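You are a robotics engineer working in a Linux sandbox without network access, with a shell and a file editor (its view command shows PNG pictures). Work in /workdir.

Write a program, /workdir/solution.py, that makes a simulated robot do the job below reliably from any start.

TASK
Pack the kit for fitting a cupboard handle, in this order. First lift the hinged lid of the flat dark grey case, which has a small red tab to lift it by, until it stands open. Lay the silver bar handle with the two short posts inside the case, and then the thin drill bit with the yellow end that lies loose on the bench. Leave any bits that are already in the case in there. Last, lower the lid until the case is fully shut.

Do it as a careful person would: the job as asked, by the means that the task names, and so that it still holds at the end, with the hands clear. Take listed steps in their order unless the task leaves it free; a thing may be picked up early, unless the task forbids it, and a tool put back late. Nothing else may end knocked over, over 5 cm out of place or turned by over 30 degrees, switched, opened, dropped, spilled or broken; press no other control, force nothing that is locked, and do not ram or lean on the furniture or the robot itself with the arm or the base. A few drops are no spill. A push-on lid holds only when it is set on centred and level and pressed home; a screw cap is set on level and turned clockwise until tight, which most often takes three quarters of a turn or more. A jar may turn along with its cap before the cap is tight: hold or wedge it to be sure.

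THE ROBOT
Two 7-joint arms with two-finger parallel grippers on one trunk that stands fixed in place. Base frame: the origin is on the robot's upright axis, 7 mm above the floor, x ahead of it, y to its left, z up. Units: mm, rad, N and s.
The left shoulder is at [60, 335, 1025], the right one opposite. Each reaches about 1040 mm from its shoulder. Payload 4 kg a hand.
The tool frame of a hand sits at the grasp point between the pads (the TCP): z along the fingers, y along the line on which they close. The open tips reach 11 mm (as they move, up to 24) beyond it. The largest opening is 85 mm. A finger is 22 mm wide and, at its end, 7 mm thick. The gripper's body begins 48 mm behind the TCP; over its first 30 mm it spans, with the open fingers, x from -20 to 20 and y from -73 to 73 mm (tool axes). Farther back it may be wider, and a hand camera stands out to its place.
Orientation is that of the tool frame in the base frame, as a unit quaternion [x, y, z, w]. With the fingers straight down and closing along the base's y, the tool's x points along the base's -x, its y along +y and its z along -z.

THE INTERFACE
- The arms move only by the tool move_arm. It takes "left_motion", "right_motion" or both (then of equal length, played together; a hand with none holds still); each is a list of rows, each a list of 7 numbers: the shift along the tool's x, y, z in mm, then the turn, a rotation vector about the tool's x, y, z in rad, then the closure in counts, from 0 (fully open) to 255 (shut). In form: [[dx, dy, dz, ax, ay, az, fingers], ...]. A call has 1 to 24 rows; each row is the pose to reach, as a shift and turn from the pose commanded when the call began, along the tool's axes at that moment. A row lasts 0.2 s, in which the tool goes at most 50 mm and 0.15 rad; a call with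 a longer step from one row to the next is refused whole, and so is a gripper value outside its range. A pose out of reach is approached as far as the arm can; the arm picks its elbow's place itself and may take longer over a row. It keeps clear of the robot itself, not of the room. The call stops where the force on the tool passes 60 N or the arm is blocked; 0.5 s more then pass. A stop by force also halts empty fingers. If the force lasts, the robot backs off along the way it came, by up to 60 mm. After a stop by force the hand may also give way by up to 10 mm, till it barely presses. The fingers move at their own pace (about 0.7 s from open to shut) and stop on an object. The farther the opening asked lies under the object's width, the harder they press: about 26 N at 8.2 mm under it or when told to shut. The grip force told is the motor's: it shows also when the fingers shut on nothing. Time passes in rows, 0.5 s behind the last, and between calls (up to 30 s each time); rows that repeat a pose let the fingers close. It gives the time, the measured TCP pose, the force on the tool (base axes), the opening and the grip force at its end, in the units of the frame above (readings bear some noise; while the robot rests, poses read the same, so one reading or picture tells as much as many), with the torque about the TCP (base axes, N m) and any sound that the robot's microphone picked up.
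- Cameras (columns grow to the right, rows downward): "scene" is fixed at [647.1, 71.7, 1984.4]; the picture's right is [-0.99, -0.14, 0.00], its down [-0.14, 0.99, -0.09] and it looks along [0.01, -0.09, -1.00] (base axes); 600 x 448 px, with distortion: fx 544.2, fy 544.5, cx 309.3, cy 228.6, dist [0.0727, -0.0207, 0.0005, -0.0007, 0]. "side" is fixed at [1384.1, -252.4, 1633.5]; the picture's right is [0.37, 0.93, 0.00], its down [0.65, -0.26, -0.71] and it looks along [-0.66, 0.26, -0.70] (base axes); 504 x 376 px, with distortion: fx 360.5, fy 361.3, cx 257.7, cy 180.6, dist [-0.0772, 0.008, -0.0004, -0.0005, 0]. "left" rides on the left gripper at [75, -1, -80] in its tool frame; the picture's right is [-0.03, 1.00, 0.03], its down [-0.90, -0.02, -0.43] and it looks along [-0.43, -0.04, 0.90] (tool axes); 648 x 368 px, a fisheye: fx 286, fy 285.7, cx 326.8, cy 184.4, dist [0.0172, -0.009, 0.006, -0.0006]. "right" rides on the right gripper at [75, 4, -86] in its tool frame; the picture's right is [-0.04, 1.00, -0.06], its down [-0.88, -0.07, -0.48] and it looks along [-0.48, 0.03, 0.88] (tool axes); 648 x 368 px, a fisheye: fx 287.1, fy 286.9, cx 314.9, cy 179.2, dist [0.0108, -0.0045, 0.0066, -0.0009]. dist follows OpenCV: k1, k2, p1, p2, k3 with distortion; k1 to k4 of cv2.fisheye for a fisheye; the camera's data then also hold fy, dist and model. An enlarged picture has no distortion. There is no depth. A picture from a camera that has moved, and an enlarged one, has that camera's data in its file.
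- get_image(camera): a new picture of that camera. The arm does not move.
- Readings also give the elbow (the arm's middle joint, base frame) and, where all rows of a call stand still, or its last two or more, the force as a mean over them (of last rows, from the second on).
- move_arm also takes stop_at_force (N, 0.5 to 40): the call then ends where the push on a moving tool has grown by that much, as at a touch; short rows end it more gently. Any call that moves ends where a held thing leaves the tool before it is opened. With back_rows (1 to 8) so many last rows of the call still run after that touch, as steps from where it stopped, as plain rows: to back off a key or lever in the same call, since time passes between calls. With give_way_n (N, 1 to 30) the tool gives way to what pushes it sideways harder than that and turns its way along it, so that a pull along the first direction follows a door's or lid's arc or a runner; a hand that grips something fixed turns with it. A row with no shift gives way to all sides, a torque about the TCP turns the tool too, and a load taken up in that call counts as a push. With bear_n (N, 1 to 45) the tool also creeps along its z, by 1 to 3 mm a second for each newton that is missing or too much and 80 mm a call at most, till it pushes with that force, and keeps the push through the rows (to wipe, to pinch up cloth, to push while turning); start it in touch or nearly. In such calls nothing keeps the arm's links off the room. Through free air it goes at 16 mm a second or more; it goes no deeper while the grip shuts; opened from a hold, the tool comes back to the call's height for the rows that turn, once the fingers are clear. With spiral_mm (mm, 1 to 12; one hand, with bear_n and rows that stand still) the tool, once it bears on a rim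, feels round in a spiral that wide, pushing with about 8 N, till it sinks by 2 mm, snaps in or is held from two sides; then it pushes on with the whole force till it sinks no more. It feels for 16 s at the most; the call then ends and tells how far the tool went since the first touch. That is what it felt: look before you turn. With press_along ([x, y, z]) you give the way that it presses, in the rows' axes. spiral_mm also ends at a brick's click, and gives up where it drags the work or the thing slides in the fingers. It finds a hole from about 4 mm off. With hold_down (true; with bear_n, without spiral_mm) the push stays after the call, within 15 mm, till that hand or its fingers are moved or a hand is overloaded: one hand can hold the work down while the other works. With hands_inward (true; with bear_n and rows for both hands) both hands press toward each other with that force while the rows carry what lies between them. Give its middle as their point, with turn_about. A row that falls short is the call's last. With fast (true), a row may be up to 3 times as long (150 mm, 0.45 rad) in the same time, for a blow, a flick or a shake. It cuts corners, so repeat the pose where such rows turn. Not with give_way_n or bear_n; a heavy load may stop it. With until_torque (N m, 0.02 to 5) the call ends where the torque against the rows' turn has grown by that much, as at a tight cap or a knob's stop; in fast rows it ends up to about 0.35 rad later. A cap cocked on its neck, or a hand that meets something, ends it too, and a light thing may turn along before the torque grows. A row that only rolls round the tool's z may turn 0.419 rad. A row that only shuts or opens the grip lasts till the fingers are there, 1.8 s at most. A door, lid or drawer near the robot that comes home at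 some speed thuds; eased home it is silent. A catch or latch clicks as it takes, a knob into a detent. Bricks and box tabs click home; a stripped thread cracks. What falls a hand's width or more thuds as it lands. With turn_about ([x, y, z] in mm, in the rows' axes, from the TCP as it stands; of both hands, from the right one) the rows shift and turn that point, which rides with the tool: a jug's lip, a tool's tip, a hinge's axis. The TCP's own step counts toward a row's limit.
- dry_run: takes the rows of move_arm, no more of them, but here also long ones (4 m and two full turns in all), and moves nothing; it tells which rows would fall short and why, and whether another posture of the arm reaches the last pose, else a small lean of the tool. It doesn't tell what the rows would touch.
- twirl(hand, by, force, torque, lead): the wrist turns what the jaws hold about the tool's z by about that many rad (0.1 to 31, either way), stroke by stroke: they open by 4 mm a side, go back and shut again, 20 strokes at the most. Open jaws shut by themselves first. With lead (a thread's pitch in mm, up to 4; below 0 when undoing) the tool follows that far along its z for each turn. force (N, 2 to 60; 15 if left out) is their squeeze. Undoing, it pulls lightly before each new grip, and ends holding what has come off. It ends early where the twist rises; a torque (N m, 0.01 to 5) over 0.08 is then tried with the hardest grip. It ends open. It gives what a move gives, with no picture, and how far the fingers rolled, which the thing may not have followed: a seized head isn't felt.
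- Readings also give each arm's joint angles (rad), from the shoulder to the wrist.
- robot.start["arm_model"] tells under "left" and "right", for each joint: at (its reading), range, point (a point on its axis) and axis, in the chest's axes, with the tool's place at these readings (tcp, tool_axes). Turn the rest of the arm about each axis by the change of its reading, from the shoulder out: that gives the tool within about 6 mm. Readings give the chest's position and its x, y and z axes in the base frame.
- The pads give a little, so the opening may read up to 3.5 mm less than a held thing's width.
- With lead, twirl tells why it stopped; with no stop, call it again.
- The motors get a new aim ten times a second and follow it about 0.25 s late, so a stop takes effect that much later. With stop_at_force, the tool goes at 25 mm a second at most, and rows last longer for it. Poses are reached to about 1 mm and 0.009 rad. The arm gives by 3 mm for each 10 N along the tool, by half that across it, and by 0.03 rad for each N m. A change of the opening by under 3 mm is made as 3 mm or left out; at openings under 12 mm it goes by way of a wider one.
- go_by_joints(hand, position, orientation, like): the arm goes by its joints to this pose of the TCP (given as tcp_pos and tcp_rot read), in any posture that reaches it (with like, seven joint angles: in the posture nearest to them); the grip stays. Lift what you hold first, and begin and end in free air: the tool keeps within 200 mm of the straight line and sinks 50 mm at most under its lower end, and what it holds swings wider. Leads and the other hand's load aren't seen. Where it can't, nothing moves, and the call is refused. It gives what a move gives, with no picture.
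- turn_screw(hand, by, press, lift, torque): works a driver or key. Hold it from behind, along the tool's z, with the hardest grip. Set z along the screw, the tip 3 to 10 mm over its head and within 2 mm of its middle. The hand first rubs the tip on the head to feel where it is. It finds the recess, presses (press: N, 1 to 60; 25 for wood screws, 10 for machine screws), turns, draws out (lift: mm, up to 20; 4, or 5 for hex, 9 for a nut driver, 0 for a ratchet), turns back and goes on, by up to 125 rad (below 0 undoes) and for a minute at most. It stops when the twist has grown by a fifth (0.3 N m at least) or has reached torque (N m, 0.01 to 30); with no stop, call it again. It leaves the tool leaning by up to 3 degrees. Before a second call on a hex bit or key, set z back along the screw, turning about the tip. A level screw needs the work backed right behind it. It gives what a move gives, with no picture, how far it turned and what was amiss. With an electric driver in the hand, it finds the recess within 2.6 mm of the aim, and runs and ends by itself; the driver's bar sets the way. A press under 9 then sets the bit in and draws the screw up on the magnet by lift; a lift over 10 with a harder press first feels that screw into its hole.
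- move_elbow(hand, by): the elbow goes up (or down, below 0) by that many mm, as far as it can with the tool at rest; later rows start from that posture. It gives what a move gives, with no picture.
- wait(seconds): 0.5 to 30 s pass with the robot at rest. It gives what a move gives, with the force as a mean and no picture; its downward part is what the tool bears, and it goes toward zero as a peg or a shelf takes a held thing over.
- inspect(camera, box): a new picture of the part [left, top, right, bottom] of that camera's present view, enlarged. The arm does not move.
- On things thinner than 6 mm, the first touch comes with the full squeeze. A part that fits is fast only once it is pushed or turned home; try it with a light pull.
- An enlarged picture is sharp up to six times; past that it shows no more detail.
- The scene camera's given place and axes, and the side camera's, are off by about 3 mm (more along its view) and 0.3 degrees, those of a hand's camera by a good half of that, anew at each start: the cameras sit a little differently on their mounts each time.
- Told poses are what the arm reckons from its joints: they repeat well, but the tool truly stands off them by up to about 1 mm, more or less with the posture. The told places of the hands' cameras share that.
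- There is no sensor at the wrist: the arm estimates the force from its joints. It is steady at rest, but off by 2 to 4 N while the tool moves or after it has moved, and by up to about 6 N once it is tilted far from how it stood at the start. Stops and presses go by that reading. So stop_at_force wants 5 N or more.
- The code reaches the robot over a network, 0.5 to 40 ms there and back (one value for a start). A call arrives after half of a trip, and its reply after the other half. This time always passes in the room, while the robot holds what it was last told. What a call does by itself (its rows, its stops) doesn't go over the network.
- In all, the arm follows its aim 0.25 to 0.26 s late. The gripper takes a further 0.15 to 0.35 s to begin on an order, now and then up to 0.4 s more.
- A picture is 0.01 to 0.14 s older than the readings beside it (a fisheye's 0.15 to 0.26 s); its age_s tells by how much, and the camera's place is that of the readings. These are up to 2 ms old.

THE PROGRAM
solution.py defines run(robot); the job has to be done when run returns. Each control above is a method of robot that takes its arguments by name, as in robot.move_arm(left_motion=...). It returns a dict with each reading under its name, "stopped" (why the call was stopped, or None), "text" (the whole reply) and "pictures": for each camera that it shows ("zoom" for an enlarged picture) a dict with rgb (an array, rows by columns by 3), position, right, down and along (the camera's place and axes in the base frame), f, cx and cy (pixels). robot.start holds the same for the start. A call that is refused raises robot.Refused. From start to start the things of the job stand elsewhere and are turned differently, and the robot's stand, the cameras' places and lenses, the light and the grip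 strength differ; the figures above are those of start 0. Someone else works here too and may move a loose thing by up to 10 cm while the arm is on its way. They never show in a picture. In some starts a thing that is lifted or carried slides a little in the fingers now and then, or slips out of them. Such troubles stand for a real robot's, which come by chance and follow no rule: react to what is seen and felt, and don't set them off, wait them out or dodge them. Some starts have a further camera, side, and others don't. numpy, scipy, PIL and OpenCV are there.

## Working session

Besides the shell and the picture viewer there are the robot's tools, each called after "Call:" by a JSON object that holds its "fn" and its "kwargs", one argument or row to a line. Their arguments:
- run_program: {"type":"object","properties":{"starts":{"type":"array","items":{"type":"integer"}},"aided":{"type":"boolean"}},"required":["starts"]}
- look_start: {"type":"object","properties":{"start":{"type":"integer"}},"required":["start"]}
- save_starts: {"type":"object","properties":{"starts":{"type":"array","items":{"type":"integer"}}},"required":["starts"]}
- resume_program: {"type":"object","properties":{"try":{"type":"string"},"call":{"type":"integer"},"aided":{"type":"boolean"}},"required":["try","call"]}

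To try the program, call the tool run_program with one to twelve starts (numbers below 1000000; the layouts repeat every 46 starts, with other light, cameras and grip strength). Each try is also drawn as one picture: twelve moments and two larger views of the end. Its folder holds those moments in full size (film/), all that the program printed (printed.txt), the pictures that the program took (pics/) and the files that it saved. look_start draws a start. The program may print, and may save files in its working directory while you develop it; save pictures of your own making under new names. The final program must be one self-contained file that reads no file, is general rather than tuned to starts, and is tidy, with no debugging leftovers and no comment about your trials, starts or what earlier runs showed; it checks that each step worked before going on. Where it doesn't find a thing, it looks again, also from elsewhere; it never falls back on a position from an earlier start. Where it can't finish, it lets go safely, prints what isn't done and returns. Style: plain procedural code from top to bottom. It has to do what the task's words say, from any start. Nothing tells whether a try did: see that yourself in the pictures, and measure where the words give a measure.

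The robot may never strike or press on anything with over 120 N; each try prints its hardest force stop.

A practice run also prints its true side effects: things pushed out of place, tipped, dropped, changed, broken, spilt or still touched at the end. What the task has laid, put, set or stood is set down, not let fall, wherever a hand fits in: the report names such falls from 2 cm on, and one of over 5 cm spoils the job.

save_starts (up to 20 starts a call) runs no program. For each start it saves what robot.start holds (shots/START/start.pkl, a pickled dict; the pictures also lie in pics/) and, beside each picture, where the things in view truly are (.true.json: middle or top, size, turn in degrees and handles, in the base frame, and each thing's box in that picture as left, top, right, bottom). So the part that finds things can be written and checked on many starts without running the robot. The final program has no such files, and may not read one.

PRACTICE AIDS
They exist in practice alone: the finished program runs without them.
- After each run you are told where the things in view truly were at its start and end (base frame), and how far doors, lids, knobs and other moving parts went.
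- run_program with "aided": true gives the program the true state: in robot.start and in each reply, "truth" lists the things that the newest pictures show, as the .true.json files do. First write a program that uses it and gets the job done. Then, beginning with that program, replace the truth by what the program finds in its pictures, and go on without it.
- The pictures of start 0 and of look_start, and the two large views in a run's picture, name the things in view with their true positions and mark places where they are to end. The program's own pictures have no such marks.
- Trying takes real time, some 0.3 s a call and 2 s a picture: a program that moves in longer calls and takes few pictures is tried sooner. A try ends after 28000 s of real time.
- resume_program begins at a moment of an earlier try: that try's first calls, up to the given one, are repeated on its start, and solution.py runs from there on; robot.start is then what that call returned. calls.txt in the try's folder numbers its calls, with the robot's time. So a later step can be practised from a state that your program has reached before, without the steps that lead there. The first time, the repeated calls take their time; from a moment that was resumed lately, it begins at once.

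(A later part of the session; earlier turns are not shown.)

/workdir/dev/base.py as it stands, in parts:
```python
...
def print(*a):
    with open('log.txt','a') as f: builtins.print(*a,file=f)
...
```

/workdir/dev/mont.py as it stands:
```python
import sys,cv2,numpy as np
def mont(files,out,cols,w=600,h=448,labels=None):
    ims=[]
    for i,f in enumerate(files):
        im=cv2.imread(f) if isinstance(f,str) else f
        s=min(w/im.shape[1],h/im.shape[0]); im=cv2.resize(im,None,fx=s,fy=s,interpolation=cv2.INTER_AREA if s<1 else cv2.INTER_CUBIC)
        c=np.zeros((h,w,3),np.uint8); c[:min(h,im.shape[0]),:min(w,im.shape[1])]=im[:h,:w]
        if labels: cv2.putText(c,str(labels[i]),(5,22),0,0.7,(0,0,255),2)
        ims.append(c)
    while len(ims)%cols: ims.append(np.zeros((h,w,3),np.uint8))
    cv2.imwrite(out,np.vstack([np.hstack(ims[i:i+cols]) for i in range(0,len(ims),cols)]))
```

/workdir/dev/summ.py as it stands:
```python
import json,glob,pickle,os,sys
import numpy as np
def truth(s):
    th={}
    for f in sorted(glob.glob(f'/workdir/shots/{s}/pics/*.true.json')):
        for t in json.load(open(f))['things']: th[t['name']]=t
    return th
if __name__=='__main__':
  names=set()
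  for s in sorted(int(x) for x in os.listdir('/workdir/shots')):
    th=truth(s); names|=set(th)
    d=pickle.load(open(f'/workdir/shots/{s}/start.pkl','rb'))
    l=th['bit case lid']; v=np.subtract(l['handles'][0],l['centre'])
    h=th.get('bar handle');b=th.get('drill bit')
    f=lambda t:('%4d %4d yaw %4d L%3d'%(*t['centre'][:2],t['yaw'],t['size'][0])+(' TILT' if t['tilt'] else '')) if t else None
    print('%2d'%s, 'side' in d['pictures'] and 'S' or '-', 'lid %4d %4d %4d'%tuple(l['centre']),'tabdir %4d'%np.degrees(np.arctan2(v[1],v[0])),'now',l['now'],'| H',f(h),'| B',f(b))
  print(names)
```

View /workdir/dev/m0.png

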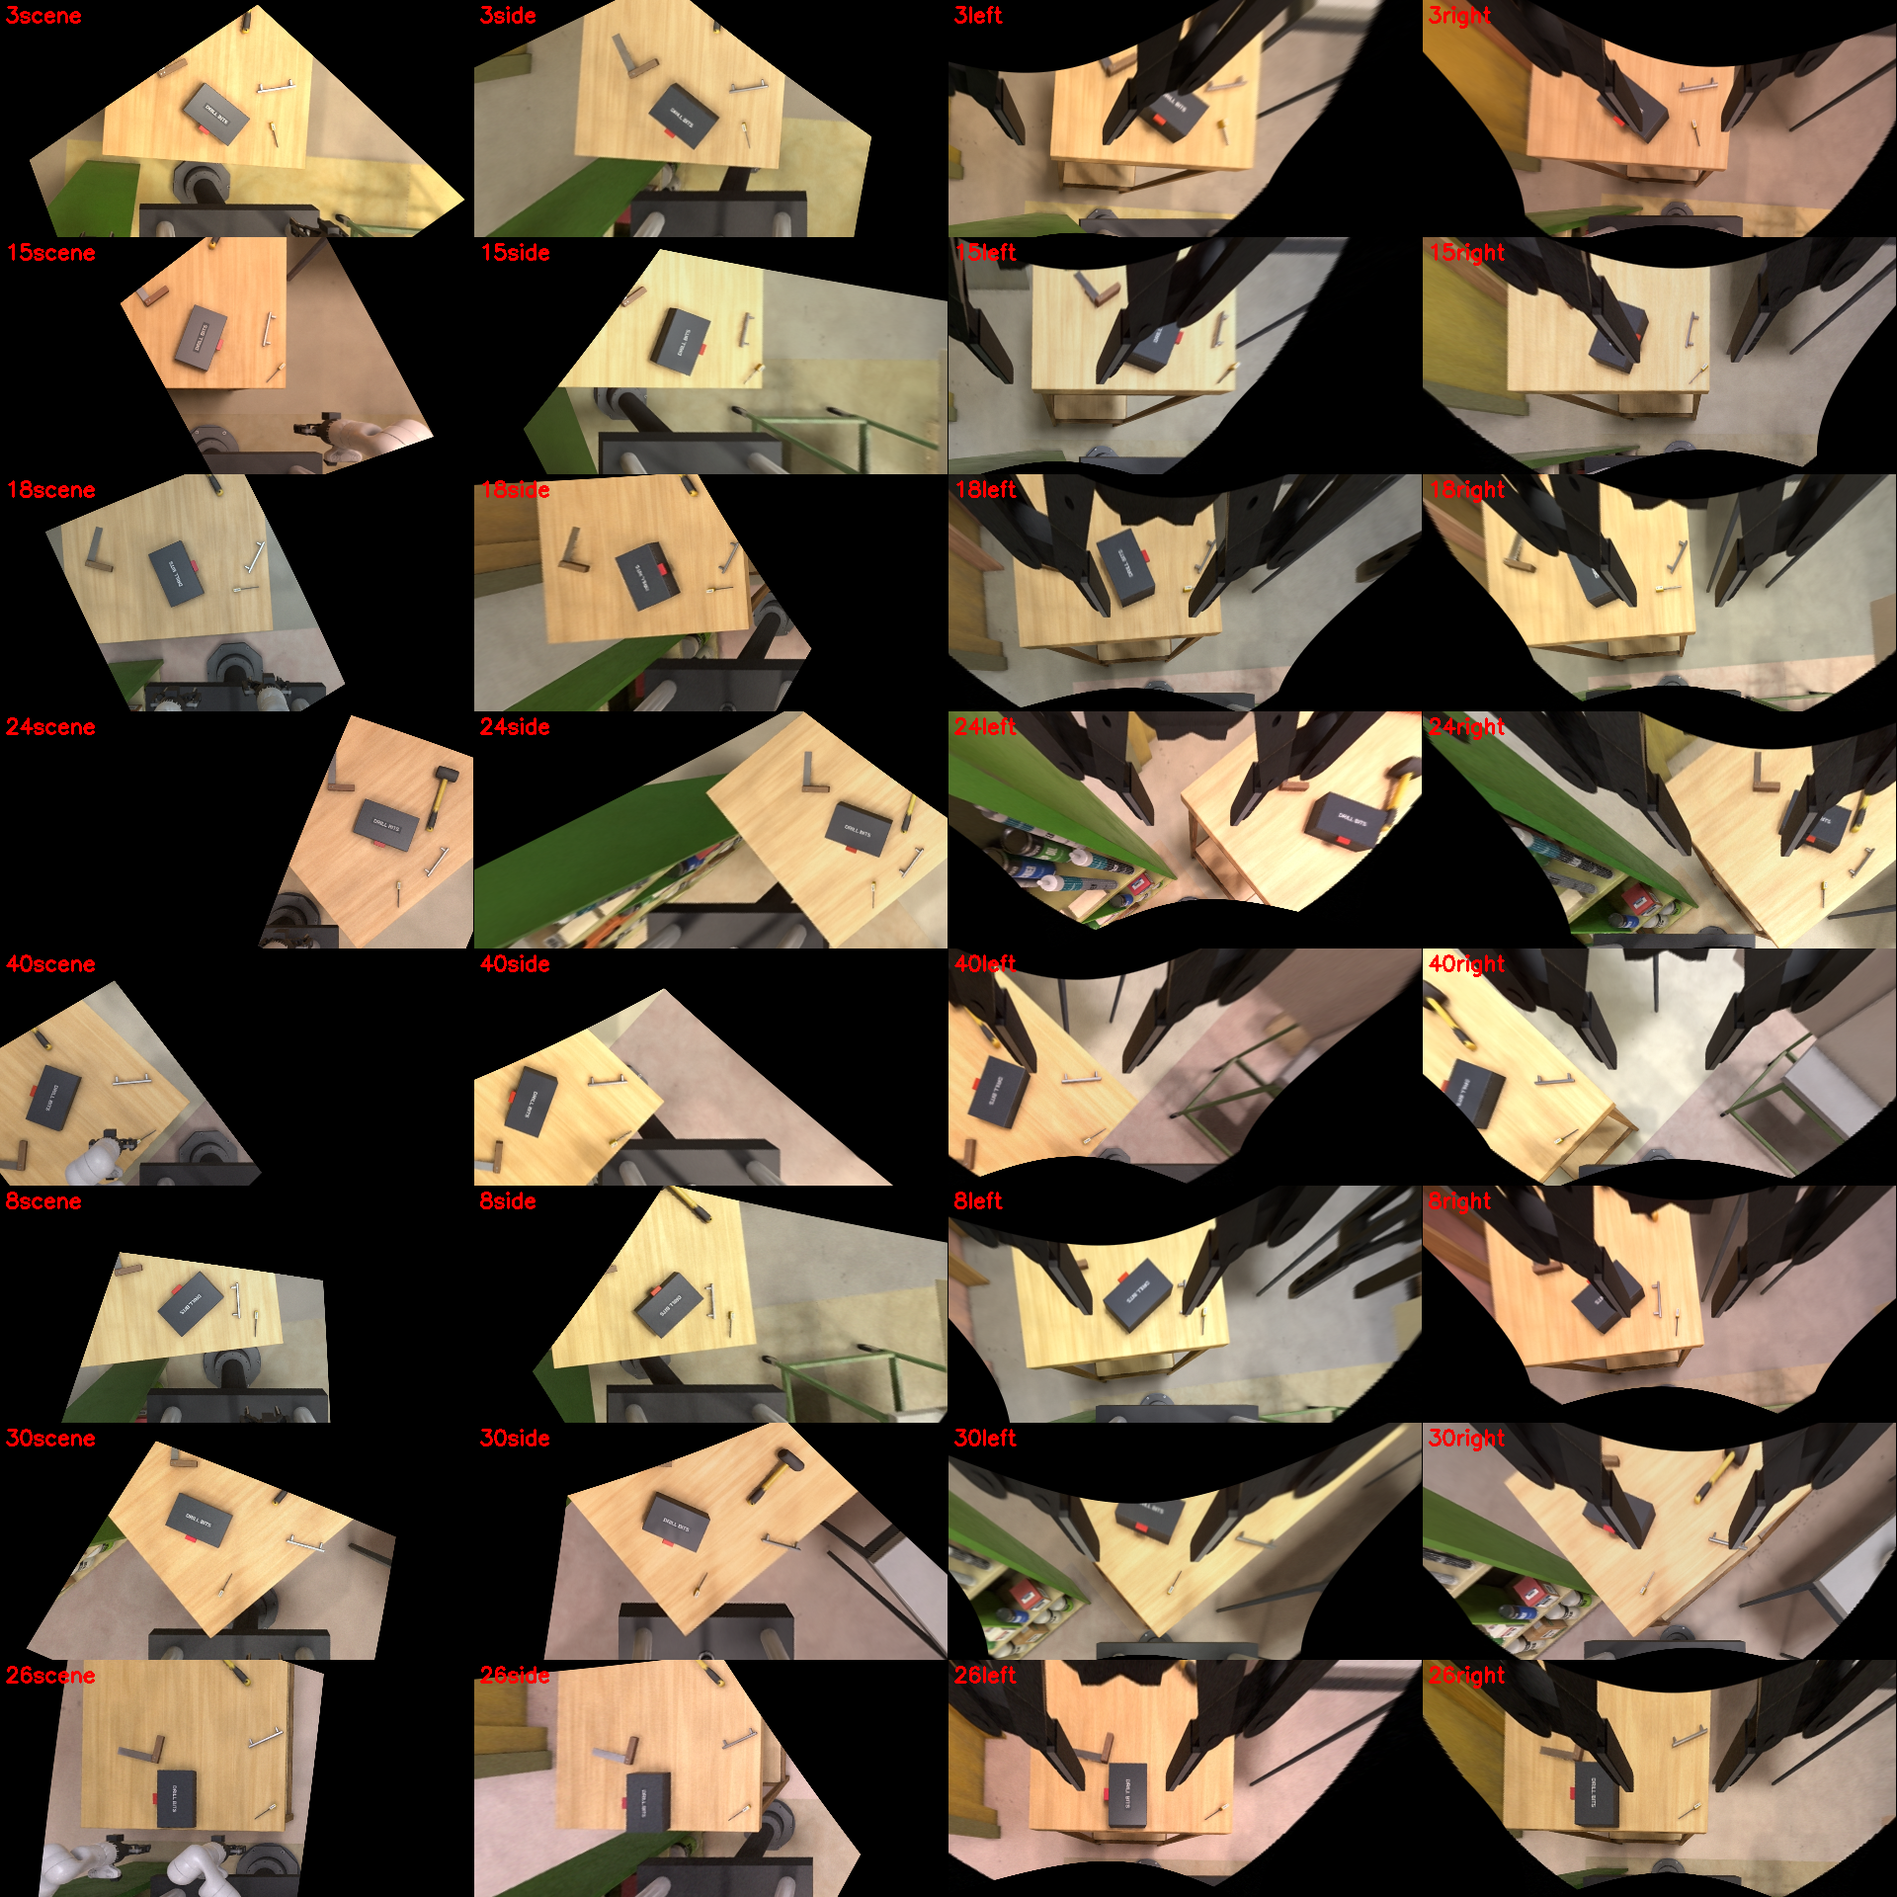

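```bash
cd /workdir; cat > src/a_head.py <<'EOF'
import cv2
import numpy as np
from scipy import ndimage
from scipy.spatial.transform import Rotation

UP = np.array([0.0, 0.0, 1.0])
HANDS = ("left", "right")
OTHER = {"left": "right", "right": "left"}

# A pose on the bench is (x, y, bench height, yaw). The case's own x runs from its middle to its tab.
CASE_FRONT, CASE_END, CASE_RIM, CASE_TOP = 80.0, 130.0, 36.0, 44.0
CASE_WALL, CASE_FLOOR = 8.0, 4.0
TAB_LENGTH, TAB_WIDTH = 20.0, 50.0


# ---------------------------------------------------------------- geometry

def unit(v):
    return v / np.linalg.norm(v, axis=-1, keepdims=True)


def wrap(angle):
    return (angle + np.pi) % (2 * np.pi) - np.pi


def spin(axis, angle):
    """Rotation matrices about the coordinate axis 0, 1 or 2, one for each angle."""
    i, j = (axis + 1) % 3, (axis + 2) % 3
    m = np.zeros(np.shape(angle) + (3, 3))
    m[..., axis, axis] = 1
    m[..., i, i] = m[..., j, j] = np.cos(angle)
    m[..., j, i] = np.sin(angle)
    m[..., i, j] = -np.sin(angle)
    return m


def apply(matrix, vector):
    return np.einsum("...ij,...j->...i", matrix, np.asarray(vector, float))


def to_base(pose, points):
    return pose[..., :3] + apply(spin(2, pose[..., 3]), points)


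def to_own(pose, points):
    return apply(spin(2, -pose[..., 3]), points - pose[..., :3])


def combinations(*choices):
    return np.stack(np.meshgrid(*choices, indexing="ij"), -1).reshape(-1, len(choices)).astype(float)

EOF
cat > src/b_see.py <<'EOF'

# ---------------------------------------------------------------- seeing

def project(picture, points):
    d = points - np.asarray(picture["position"])
    x, y, z = d @ picture["right"], d @ picture["down"], d @ picture["along"]
    k = list(picture.get("dist", [])) + [0.0] * 5
    if picture.get("model") == "fisheye":
        r = np.hypot(x, y) + 1e-9
        t = np.minimum(np.arctan2(r, z), 1.5)
        gain = t * (1 + k[0] * t**2 + k[1] * t**4 + k[2] * t**6 + k[3] * t**8) / r
        a, b = x * gain, y * gain
    else:
        z = np.maximum(z, 0.75 * np.hypot(x, y) + 1e-6)
        x, y = x / z, y / z
        rr = x * x + y * y
        gain = 1 + k[0] * rr + k[1] * rr**2 + k[4] * rr**3
        a = x * gain + 2 * k[2] * x * y + k[3] * (rr + 2 * x * x)
        b = y * gain + 2 * k[3] * x * y + k[2] * (rr + 2 * y * y)
    return np.stack([picture["cx"] + picture["f"] * a, picture["cy"] + picture.get("fy", picture["f"]) * b], -1)


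def sample(picture, layer, points):
    """The values of a one-channel image at the places where these points show; NaN outside."""
    uv = project(picture, points)
    return ndimage.map_coordinates(layer, [uv[..., 1], uv[..., 0]], order=1, cval=np.nan)


def redness(rgb):
    return (rgb[..., 0] - 2 * rgb[..., 1] + rgb[..., 2]) / (rgb.mean(-1) + 30)


def case_outline():
    """Points on the edges of the shut case and its tab: x, y, outward x, outward y, foot height, is tab."""
    rows = [(-CASE_FRONT, y, -1, 0, 0, 0) for y in np.linspace(-110, 110, 12)]
    for s in (-1, 1):
        rows += [(CASE_FRONT, s * y, 1, 0, 0, 0) for y in np.linspace(45, 115, 9)]
        rows += [(x, s * CASE_END, 0, s, 0, 0) for x in np.linspace(-60, 60, 7)]
        rows += [(CASE_FRONT + x, s * TAB_WIDTH / 2, 0, s, CASE_RIM, 1) for x in np.linspace(4, 16, 7)]
    for y in np.linspace(-19, 19, 7):
        rows += [(CASE_FRONT + TAB_LENGTH, y, 1, 0, CASE_RIM, 1), (CASE_FRONT, y, -1, 0, CASE_TOP, 1)]
    return np.array(rows)


def case_contrast(picture, poses, width):
    """For each pose, how well dark lies inside the case's outline and red inside the tab's (each up to 1)."""
    outline = case_outline()
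    on_tab = outline[:, 5] > 0
    per_mm = picture["f"] / np.linalg.norm(poses[0, :3] - picture["position"])
    width = max(width, 1.2 / per_mm)
    rgb = cv2.GaussianBlur(picture["rgb"].astype(np.float32), (0, 0), 0.5 * width * per_mm)
    edge = to_base(poses[:, None], outline[:, :3] * [1, 1, 0])
    outward = apply(spin(2, poses[:, None, 3]), outline[:, 2:5] * [1, 1, 0])
    wall_shows = ((picture["position"] - edge) * outward).sum(-1) > 0
    edge[..., 2] += np.where(wall_shows, outline[:, 4], CASE_TOP)
    darkness = (rgb[..., 2] - 2 * rgb[..., 0]) / 130
    result = []
    for layer, part in ((darkness, ~on_tab), (redness(rgb) / 0.45, on_tab)):
        step = (sample(picture, layer, (edge - width * outward)[:, part])
                - sample(picture, layer, (edge + width * outward)[:, part]))
        result.append(np.tanh(np.nan_to_num(step)).mean(1))
    return np.array(result)


def fit_case(pictures, pose, widths, free_height):
    """Slide the outline to its best match, from coarse to fine."""
    random = np.random.default_rng(0)
    ray = pose[:3] - pictures[0]["position"]
    for width in widths:
        for spread in (width, 0.5 * width, 0.25 * width):
            shifts = random.normal(size=(120, 4)) * spread * [1, 1, 0, 0.008]
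            shifts[:, :3] += random.normal(size=(120, 1)) * spread * 2 * free_height * ray / ray[2]
            poses = pose + np.vstack([np.zeros(4), shifts, -shifts])
            score = sum(case_contrast(p, poses, width).sum(0) for p in pictures)
            pose = poses[np.argsort(-score)[:6]].mean(0)
    return pose


def case_match(picture, pose):
    return case_contrast(picture, pose[None], 5).min()


def search_case(picture, heights):
    """Try every red patch as the tab, with the case at every side of it; None if nothing fits."""
    red = redness(cv2.GaussianBlur(picture["rgb"].astype(np.float32), (0, 0), 1))
    spots = combinations(np.arange(1300, 100, -4), np.arange(-1200, 1200, 4), [np.median(heights) + CASE_TOP])
    level = np.nan_to_num(sample(picture, red, spots)).reshape(300, 600)
    level = ndimage.gaussian_filter(level, 2.5) - ndimage.gaussian_filter(level, 9)
    peaks = np.flatnonzero((level == ndimage.maximum_filter(level, 15)) & (level > 0.06))
    camera = np.asarray(picture["position"])
    best, best_match = None, 0.3
    for peak in peaks[np.argsort(-level.flat[peaks])][:5]:
        poses = combinations([0], [0], heights, np.radians(np.arange(0, 360, 5)))
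        ray = spots[peak] - camera
        tabs = camera + ray * (poses[:, 2:3] + CASE_TOP - camera[2]) / ray[2]
        poses[:, :2] = (tabs - to_base(poses, [CASE_FRONT + TAB_LENGTH / 2, 0, 0]))[:, :2]
        score = case_contrast(picture, poses, 9)
        if score[0].max() > 0.2:
            pose = fit_case([picture], poses[score.sum(0).argmax()], (8, 4), len(heights) > 1)
            if case_match(picture, pose) > best_match:
                best, best_match = pose, case_match(picture, pose)
    return best

EOF
cat > dev/lib.py <<'EOF'
import glob,pickle,sys,time,json
sys.path.insert(0,'/workdir/dev')
from mont import mont
from summ import truth
for _f in sorted(glob.glob('/workdir/src/[a-y]_*.py')): exec(compile(open(_f).read(),_f,'exec'))
def start(s): return pickle.load(open(f'/workdir/shots/{s}/start.pkl','rb'))
def true_case(T):
    L=T['bit case lid']; c=np.array(L['centre']); t=np.array(L['handles'][0]); p=np.array(L['pivot']); f=unit((t-p)*[1,1,0]); 
    return np.array([c[0],c[1],c[2]-40,np.arctan2(f[1],f[0])])
np.set_printoptions(precision=2,suppress=True,linewidth=200)
EOF
cat > dev/t.py <<'EOF'
from lib import *
E=[]
for s in range(60):
    d=start(s); T=true_case(truth(s)); t0=time.time()
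    P=d['pictures']
    p=search_case(P['scene'],np.arange(700,1001,50))
    if p is None: print(s,'none'); continue
    q=fit_case([P[c] for c in ('scene','left','right')],p,(10,5,2.5),True)
    e=lambda p:np.r_[p[:3]-T[:3],np.degrees(wrap(p[3]-T[3]))]
    E.append(np.r_[e(p),e(q)])
    print(s,e(p),e(q),np.array([case_match(P[c],q) for c in P]),round(time.time()-t0,1))
E=np.array(E);print(E.mean(0),E.std(0),abs(E).max(0),sep='\n')
EOF
python3 dev/t.py
```

```text
0 [ 2.2  -1.75 11.87  0.45] [ 4.94 -1.43 -4.44  0.32] [0.72 0.43 0.74 0.77] 0.6
1 [-7.01 -2.84 -1.68  0.52] [-6.69 -3.74  2.58  0.31] [0.81 0.47 0.03 0.65] 0.6
2 [-2.2  12.85 29.49 -0.48] [-1.97  2.47  2.16 -0.21] [0.69 0.53 0.72 0.67] 0.5
3 [ 2.86 -3.03  4.98  0.04] [ 2.6  -4.48 -2.77  0.13] [0.71 0.56 0.4  0.72] 0.6
4 [-0.99 10.99 -1.59  0.13] [-1.43  9.35 -1.78  0.51] [0.79 0.46 0.23 0.45] 0.5
5 [ 0.53 -0.96 -3.96 -0.13] [ 0.81 -2.06  0.14 -0.32] [0.77 0.36 0.68 0.68] 0.5
6 [-4.41 -0.86  0.78  0.11] [-3.15 -1.04 -1.95  0.14] [0.65 0.6  0.55 0.85] 0.5
7 [ 2.92 -0.8  -2.02  0.47] [ 2.26 -3.07 -4.95  0.18] [0.65 0.76 0.7  0.39] 0.6
8 [-0.66 -6.42 -2.9   0.14] [-1.99 -3.41  1.12 -0.31] [0.78 0.23 0.66 0.77] 0.6
9 [-7.17 -6.03  0.89 -0.26] [-7.   -4.22  1.62 -0.44] [0.74 0.02 0.67 0.4 ] 0.5
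10 [ 2.14 -7.18 -0.62  0.36] [ 2.65 -4.3  -1.37  0.18] [0.64 0.4  0.82 0.72] 0.5
11 [-3.45  2.42  3.33  0.11] [-1.19  2.77 -2.23  0.26] [0.74 0.01 0.66 0.51] 0.6
12 [-8.82  7.57 23.56  0.38] [-4.38  5.5  -2.79  0.6 ] [0.71 0.06 0.   0.58] 0.6
13 [ 4.37 -5.27 -0.3   0.1 ] [ 3.71 -3.89 -4.56 -0.06] [0.84 0.5  0.57 0.59] 0.6
14 [-2.37  6.13 27.28 -0.18] [-3.3   2.88 -0.02  0.26] [0.73 0.27 0.64 0.76] 0.6
15 [-6.21 12.9  37.45  1.17] [ 3.55  3.8  -4.03  0.72] [0.66 0.3  0.27 0.55] 0.6
16 [ 5.7   7.98 22.93  0.21] [ 16.21   1.19 -15.98   1.2 ] [ 0.58  0.47  0.51 -0.07] 0.5
17 [-3.87  5.26  9.71  0.08] [-2.83  3.9  -4.39  0.02] [0.76 0.57 0.71 0.78] 0.5
18 [ 1.3   4.87 -1.91 -0.12] [ 0.58  3.11 -3.23 -0.02] [ 0.67 -0.02  0.7   0.68] 0.5
19 [-0.74 -3.38 -2.79  0.4 ] [-0.82 -1.7  -2.46  0.3 ] [0.69 0.31 0.76 0.7 ] 0.5
20 [ -0.9    3.25 -18.8   -0.09] [ 1.72 -1.2  -6.47 -0.18] [0.82 0.74 0.69 0.61] 0.5
21 [-4.03 -0.87 13.47  0.01] [-2.53 -0.26 -1.57 -0.09] [0.76 0.01 0.62 0.76] 0.6
22 [-7.23  4.14 -7.35  0.05] [-6.76  0.89  0.98  0.21] [ 0.79  0.01  0.82 -0.05] 0.6
23 [  3.05   3.56 -13.79   0.68] [ 3.64 -0.54  0.46  0.43] [0.88 0.01 0.81 0.8 ] 0.7
24 [ 2.91  6.06 12.13 -0.13] [ 2.42  2.11 -0.2  -0.8 ] [0.72 0.28 0.71 0.68] 0.5
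25 [-5.45  8.52 -3.41  0.26] [-1.81 -0.27  1.32  0.03] [0.56 0.67 0.83 0.82] 0.6
26 [ 2.83  1.   -6.41  0.03] [ 1.11 -0.89 -3.14 -0.22] [0.8  0.7  0.85 0.66] 0.6
27 [-9.43 -1.49  2.73  0.  ] [-9.83 -1.67  6.08  0.02] [0.7  0.   0.   0.19] 0.7
28 [ 0.53 -4.04  5.4   0.46] [ 0.9  -2.41 -2.85  0.27] [0.76 0.38 0.7  0.62] 0.5
29 [ 0.33 10.05  1.58  0.12] [ 3.92  0.19 -1.74  0.04] [0.39 0.45 0.89 0.75] 0.5
30 [ -5.7    0.6  -12.51  -0.29] [-3.34 -2.4   0.52 -0.16] [0.84 0.37 0.43 0.36] 0.6
31 [-1.09 -0.38  2.19  0.2 ] [-0.45 -0.59  0.87  0.25] [ 0.76 -0.01  0.61  0.7 ] 0.7
32 [-2.43  3.25 -2.17 -0.03] [-3.14  2.84  0.59  0.15] [0.73 0.53 0.27 0.48] 0.5
33 [ 0.47  6.59 15.64 -0.19] [ 2.83  1.15 -2.01 -0.45] [0.61 0.41 0.67 0.76] 0.7
34 [-3.97  0.61  5.15 -0.21] [-2.97 -0.57 -3.43 -0.04] [0.78 0.01 0.69 0.49] 0.6
35 [ 4.55  0.19 -1.18 -0.11] [ 5.27 -0.14 -4.81 -0.  ] [0.79 0.01 0.53 0.83] 0.6
36 [-1.03 -1.94 17.37 -0.  ] [-1.3  -2.37 -0.59 -0.32] [0.56 0.6  0.6  0.8 ] 0.5
37 [  6.28  -2.92 -12.11  -0.06] [ 2.56 -2.82 -4.2  -0.43] [0.77 0.59 0.68 0.55] 0.6
38 [ 0.42 -2.81 -4.65 -0.02] [ 0.97 -1.98 -2.04 -0.1 ] [ 0.91 -0.01  0.82  0.54] 0.7
39 [-2.82 -6.8   1.55  0.27] [ 0.75  1.43 -3.62 -0.12] [0.39 0.82 0.75 0.66] 0.6
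40 [-3.3   1.11  0.79 -0.06] [-0.92  1.98 -3.17 -0.13] [0.76 0.16 0.75 0.74] 0.5
41 [-5.2   8.6   4.07  0.16] [-5.24 -0.95 -1.39  0.21] [0.44 0.37 0.79 0.65] 0.6
42 [ 0.9   4.13 32.51 -0.5 ] [-0.47  1.29 -2.95 -0.29] [0.69 0.49 0.59 0.81] 0.6
43 [-1.5  -6.76  6.96  0.43] [-1.2  -4.81  1.01 -0.2 ] [0.82 0.07 0.18 0.5 ] 0.5
44 [-0.05  2.13 -0.25  0.41] [-0.55  1.87 -5.76  0.15] [0.78 0.64 0.86 0.61] 0.6
45 [  6.2   -0.13 -12.83  -0.46] [ 5.91 -1.12 -7.34 -0.35] [0.77 0.76 0.61 0.62] 0.7
46 [ -4.42  -6.69 -14.26  -0.1 ] [-3.39 -4.37  0.64 -0.04] [0.59 0.24 0.71 0.61] 0.5
47 [-5.74 -0.57  7.82  0.07] [-0.77 -0.18 -1.73  0.63] [ 0.77 -0.02  0.66  0.55] 0.5
48 [ 0.09  0.8  -3.47 -0.32] [ 0.1   0.57 -4.16 -0.27] [0.82 0.45 0.73 0.7 ] 0.5
49 [-1.28 -0.64 -9.82  0.24] [ 0.36 -5.14 -1.37 -0.14] [0.77 0.47 0.67 0.69] 0.6
50 [-11.19   7.5   33.22  -0.13] [-7.75 -0.2  -1.96  0.19] [0.6  0.33 0.62 0.42] 0.5
51 [ 4.68  8.79 15.1  -0.1 ] [ 6.78  3.6  -1.09 -0.44] [0.62 0.42 0.67 0.49] 0.5
52 [ 5.59 -2.12  2.78  0.07] [ 5.69 -0.93 -9.8   0.15] [0.75 0.63 0.66 0.44] 0.5
53 [ -2.82  -7.24 -11.78   0.36] [ 1.56 -7.02 -4.05 -0.05] [0.68 0.78 0.74 0.42] 0.7
54 [-8.16 -8.87  8.1   0.44] [-9.48 -6.82  6.45  0.18] [0.75 0.5  0.62 0.62] 0.7
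55 [-4.55 -2.28 -4.34 -0.22] [-3.31 -1.91 -0.8  -0.35] [0.78 0.45 0.86 0.59] 0.7
56 [ 4.46 -3.56  2.09  0.25] [ 3.99 -1.78 -2.48  0.3 ] [0.83 0.39 0.73 0.67] 0.6
57 [ 4.54 -4.94  4.73  0.02] [ 9.42 -4.48 -5.66 -0.31] [0.75 0.01 0.33 0.43] 0.4
58 [-7.84 -1.81 18.99  0.48] [-3.91 -3.34 -1.56  0.27] [0.68 0.29 0.6  0.77] 0.5
59 [ 1.38  1.06 -4.41 -0.02] [ 1.61 -0.17 -0.83 -0.53] [0.78 0.45 0.38 0.76] 0.6
[-1.28  0.79  3.76  0.09 -0.08 -0.7  -2.05  0.02]
[ 4.3   5.35 12.33  0.3   4.46  3.02  3.36  0.34]
[11.19 12.9  37.45  1.17 16.21  9.35 15.98  1.2 ]
```

```bash
cd /workdir; cat > src/c_map.py <<'EOF'

CELL, MAP_CORNER, MAP_SHAPE = 5.0, np.array([0.0, -1300.0]), (280, 520)


def map_points(height):
    cells = np.stack(np.indices(MAP_SHAPE), -1) * CELL + MAP_CORNER
    return np.dstack([cells, np.full(MAP_SHAPE, height)])


def read_map(layer, points):
    cell = np.clip(np.rint((points[..., :2] - MAP_CORNER) / CELL).astype(int), 0, np.subtract(MAP_SHAPE, 1))
    return layer[cell[..., 0], cell[..., 1]]


def box_distance(points, low, high):
    gap = np.maximum(np.subtract(low, points), np.subtract(points, high))
    return np.linalg.norm(np.maximum(gap, 0), axis=-1) + np.minimum(gap.max(-1), 0)


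def off_case(case, points):
    return box_distance(to_own(case, points)[..., :2], [-CASE_FRONT, -CASE_END], [CASE_FRONT, CASE_END])


def top_view(picture, points):
    uv = project(picture, points).astype(np.float32)
    return cv2.remap(picture["rgb"], uv, None, cv2.INTER_LINEAR)


def bare_bench(pictures, case):
    """The map cells where the cameras agree that the bench top is bare, or bears only the case."""
    points = map_points(case[2])
    away = off_case(case, points)
    strange, edge, count = np.zeros((3,) + MAP_SHAPE)
    for picture in pictures:
        rgb = cv2.GaussianBlur(top_view(picture, points).astype(np.float32), (0, 0), 0.8) + 10
        light = np.log(rgb.sum(-1))
        ring = (away > 30) & (away < 200) & (rgb.sum(-1) > 250)
        if ring.sum() < 300:
            continue
        ring &= light >= np.percentile(light[ring], 40)
        tone = np.dstack([light / 0.22, np.log(rgb[..., 0] / rgb[..., 1]) / 0.09,
                          np.log(rgb[..., 0] / rgb[..., 2]) / 0.2])
        tone -= np.median(tone[ring], 0)
        ray = picture["position"] - points
        hidden = np.minimum(away, off_case(case, points + ray * CASE_TOP / ray[..., 2:])) < 22
        shows = ~hidden & ndimage.binary_erosion(tone[..., 0] > -5, iterations=4)
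        strange += shows * np.minimum(np.linalg.norm(tone, axis=-1), 1.9)
        edge += shows * np.minimum(np.sqrt(sum((g**2).sum(-1) for g in np.gradient(tone, axis=(0, 1)))), 0.5)
        count += shows
    bare = (strange < 1.05 * count) & (edge < 0.26 * count)
    parts, _ = ndimage.label(ndimage.binary_opening(bare, np.ones((4, 4))))
    bare = parts == np.bincount(parts[(parts > 0) & (away < 200)]).argmax()
    top = np.zeros(MAP_SHAPE, np.uint8)
    cv2.fillConvexPoly(top, cv2.convexHull(np.argwhere(bare)[:, ::-1].astype(np.int32)), 1)
    tab = np.linalg.norm(points - to_base(case, [CASE_FRONT, 0, 0]), axis=-1) < 55
    return top > 0, (top > 0) & (bare | (away < 30) | tab)

EOF
cat > dev/t.py <<'EOF'
from lib import *
ims=[]
for s in range(60):
    d=start(s); T=true_case(truth(s)); P=d['pictures']
    top,free=bare_bench([P[c] for c in ('scene','left','right')],T)
    im=top_view(P['side'],map_points(T[2]))[...,::-1].copy(); im2=top_view(P['scene'],map_points(T[2]))[...,::-1]; m=im2.sum(-1)>0; im[m]=im2[m]
    im[free]=im[free]*[0.6,1,0.6]; im[top&~free]=im[top&~free]*.6+[100,0,0]
    y=int((T[1]+1300)/5); y=np.clip(y,135,520-135)
    ims.append(np.ascontiguousarray(im[240:30:-1,y+135:y-135:-1] if y>135 else im[240:30:-1,270::-1]))
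mont(ims,'dev/m0.png',8,245,190,labels=range(60))
EOF
time python3 dev/t.py
```

```text
real	0m10.239s
user	0m9.021s
sys	0m1.585s
```

View /workdir/dev/m0.png

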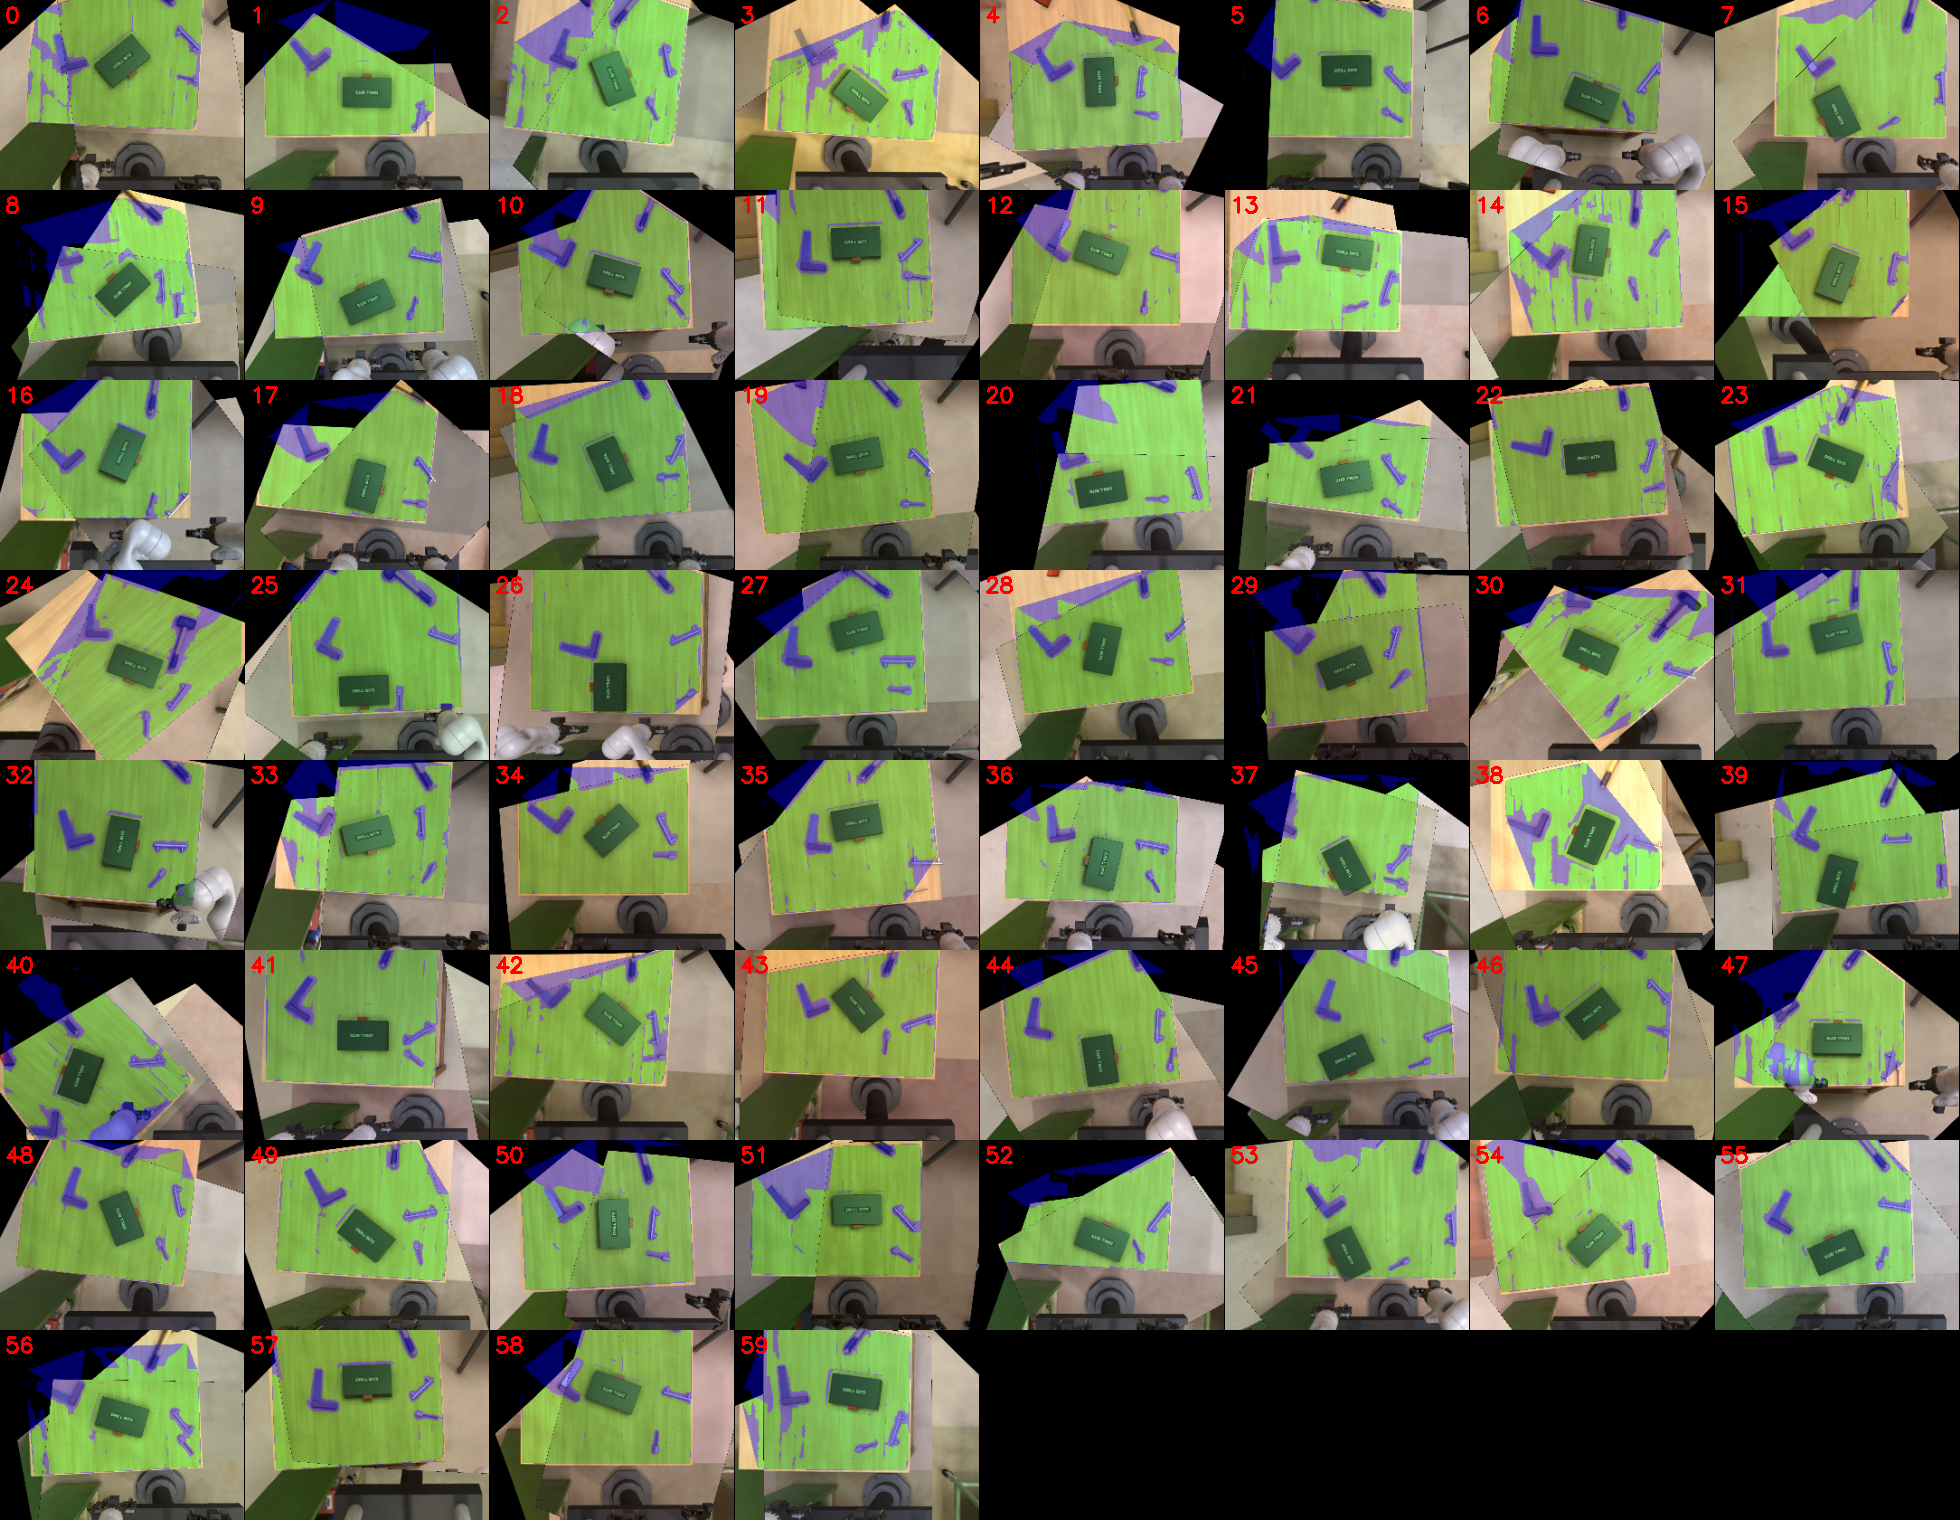

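```bash
cd /workdir; python3 - <<'EOF'
s=open('src/c_map.py').read()
i=s.index('def bare_bench')
s=s[:i]+'''def bare_bench(pictures, case):
    """Two maps on which the cameras agree: the bench top, and its part that bears nothing but the case."""
    points = map_points(case[2])
    away = off_case(case, points)
    strange, edge, count = np.zeros((3,) + MAP_SHAPE)
    for picture in pictures:
        rgb = cv2.GaussianBlur(top_view(picture, points).astype(np.float32), (0, 0), 0.8) + 10
        tone = np.log(np.dstack([rgb.sum(-1), rgb[..., 0] / rgb[..., 1], rgb[..., 0] / rgb[..., 2]]))
        tone /= [0.2, 0.07, 0.17]
        ring = tone[(away > 30) & (away < 220) & (rgb.sum(-1) > 250)]
        if len(ring) < 300:
            continue
        wood = np.median(ring[ring[:, 0] >= np.percentile(ring[:, 0], 25)], 0)
        grain = np.cov(ring[np.linalg.norm(ring - wood, axis=1) < 1.3].T)
        lit = ndimage.binary_erosion(tone[..., 0] > wood[0] - 5.5, iterations=4)
        tone = (tone - wood) @ np.linalg.cholesky(np.linalg.inv(np.eye(3) + 12 * grain))
        ray = picture["position"] - points
        shows = lit & (np.minimum(away, off_case(case, points + ray * CASE_TOP / ray[..., 2:])) > 24)
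        strange += shows * np.minimum(np.linalg.norm(tone, axis=-1), 2.2)
        edge += shows * np.minimum(np.linalg.norm(np.dstack(np.gradient(tone, axis=(0, 1))), axis=-1), 0.5)
        count += shows
    parts, _ = ndimage.label(ndimage.binary_opening((strange < count) & (edge < 0.24 * count), np.ones((4, 4))))
    bare = parts == np.bincount(parts[(parts > 0) & (away < 200)]).argmax()
    top = np.zeros(MAP_SHAPE, np.uint8)
    cv2.fillConvexPoly(top, cv2.convexHull(np.argwhere(bare)[:, ::-1].astype(np.int32)), 1)
    at_case = (away < 32) | (np.linalg.norm(points - to_base(case, [CASE_FRONT, 0, 0]), axis=-1) < 60)
    covered = ndimage.binary_opening((strange >= 1.3 * count) & ~at_case, np.ones((3, 3)))
    return top > 0, (top > 0) & ~covered

'''
open('src/c_map.py','w').write(s)
EOF
time python3 dev/t.py
```

```text
real	0m11.257s
user	0m10.076s
sys	0m1.554s
```

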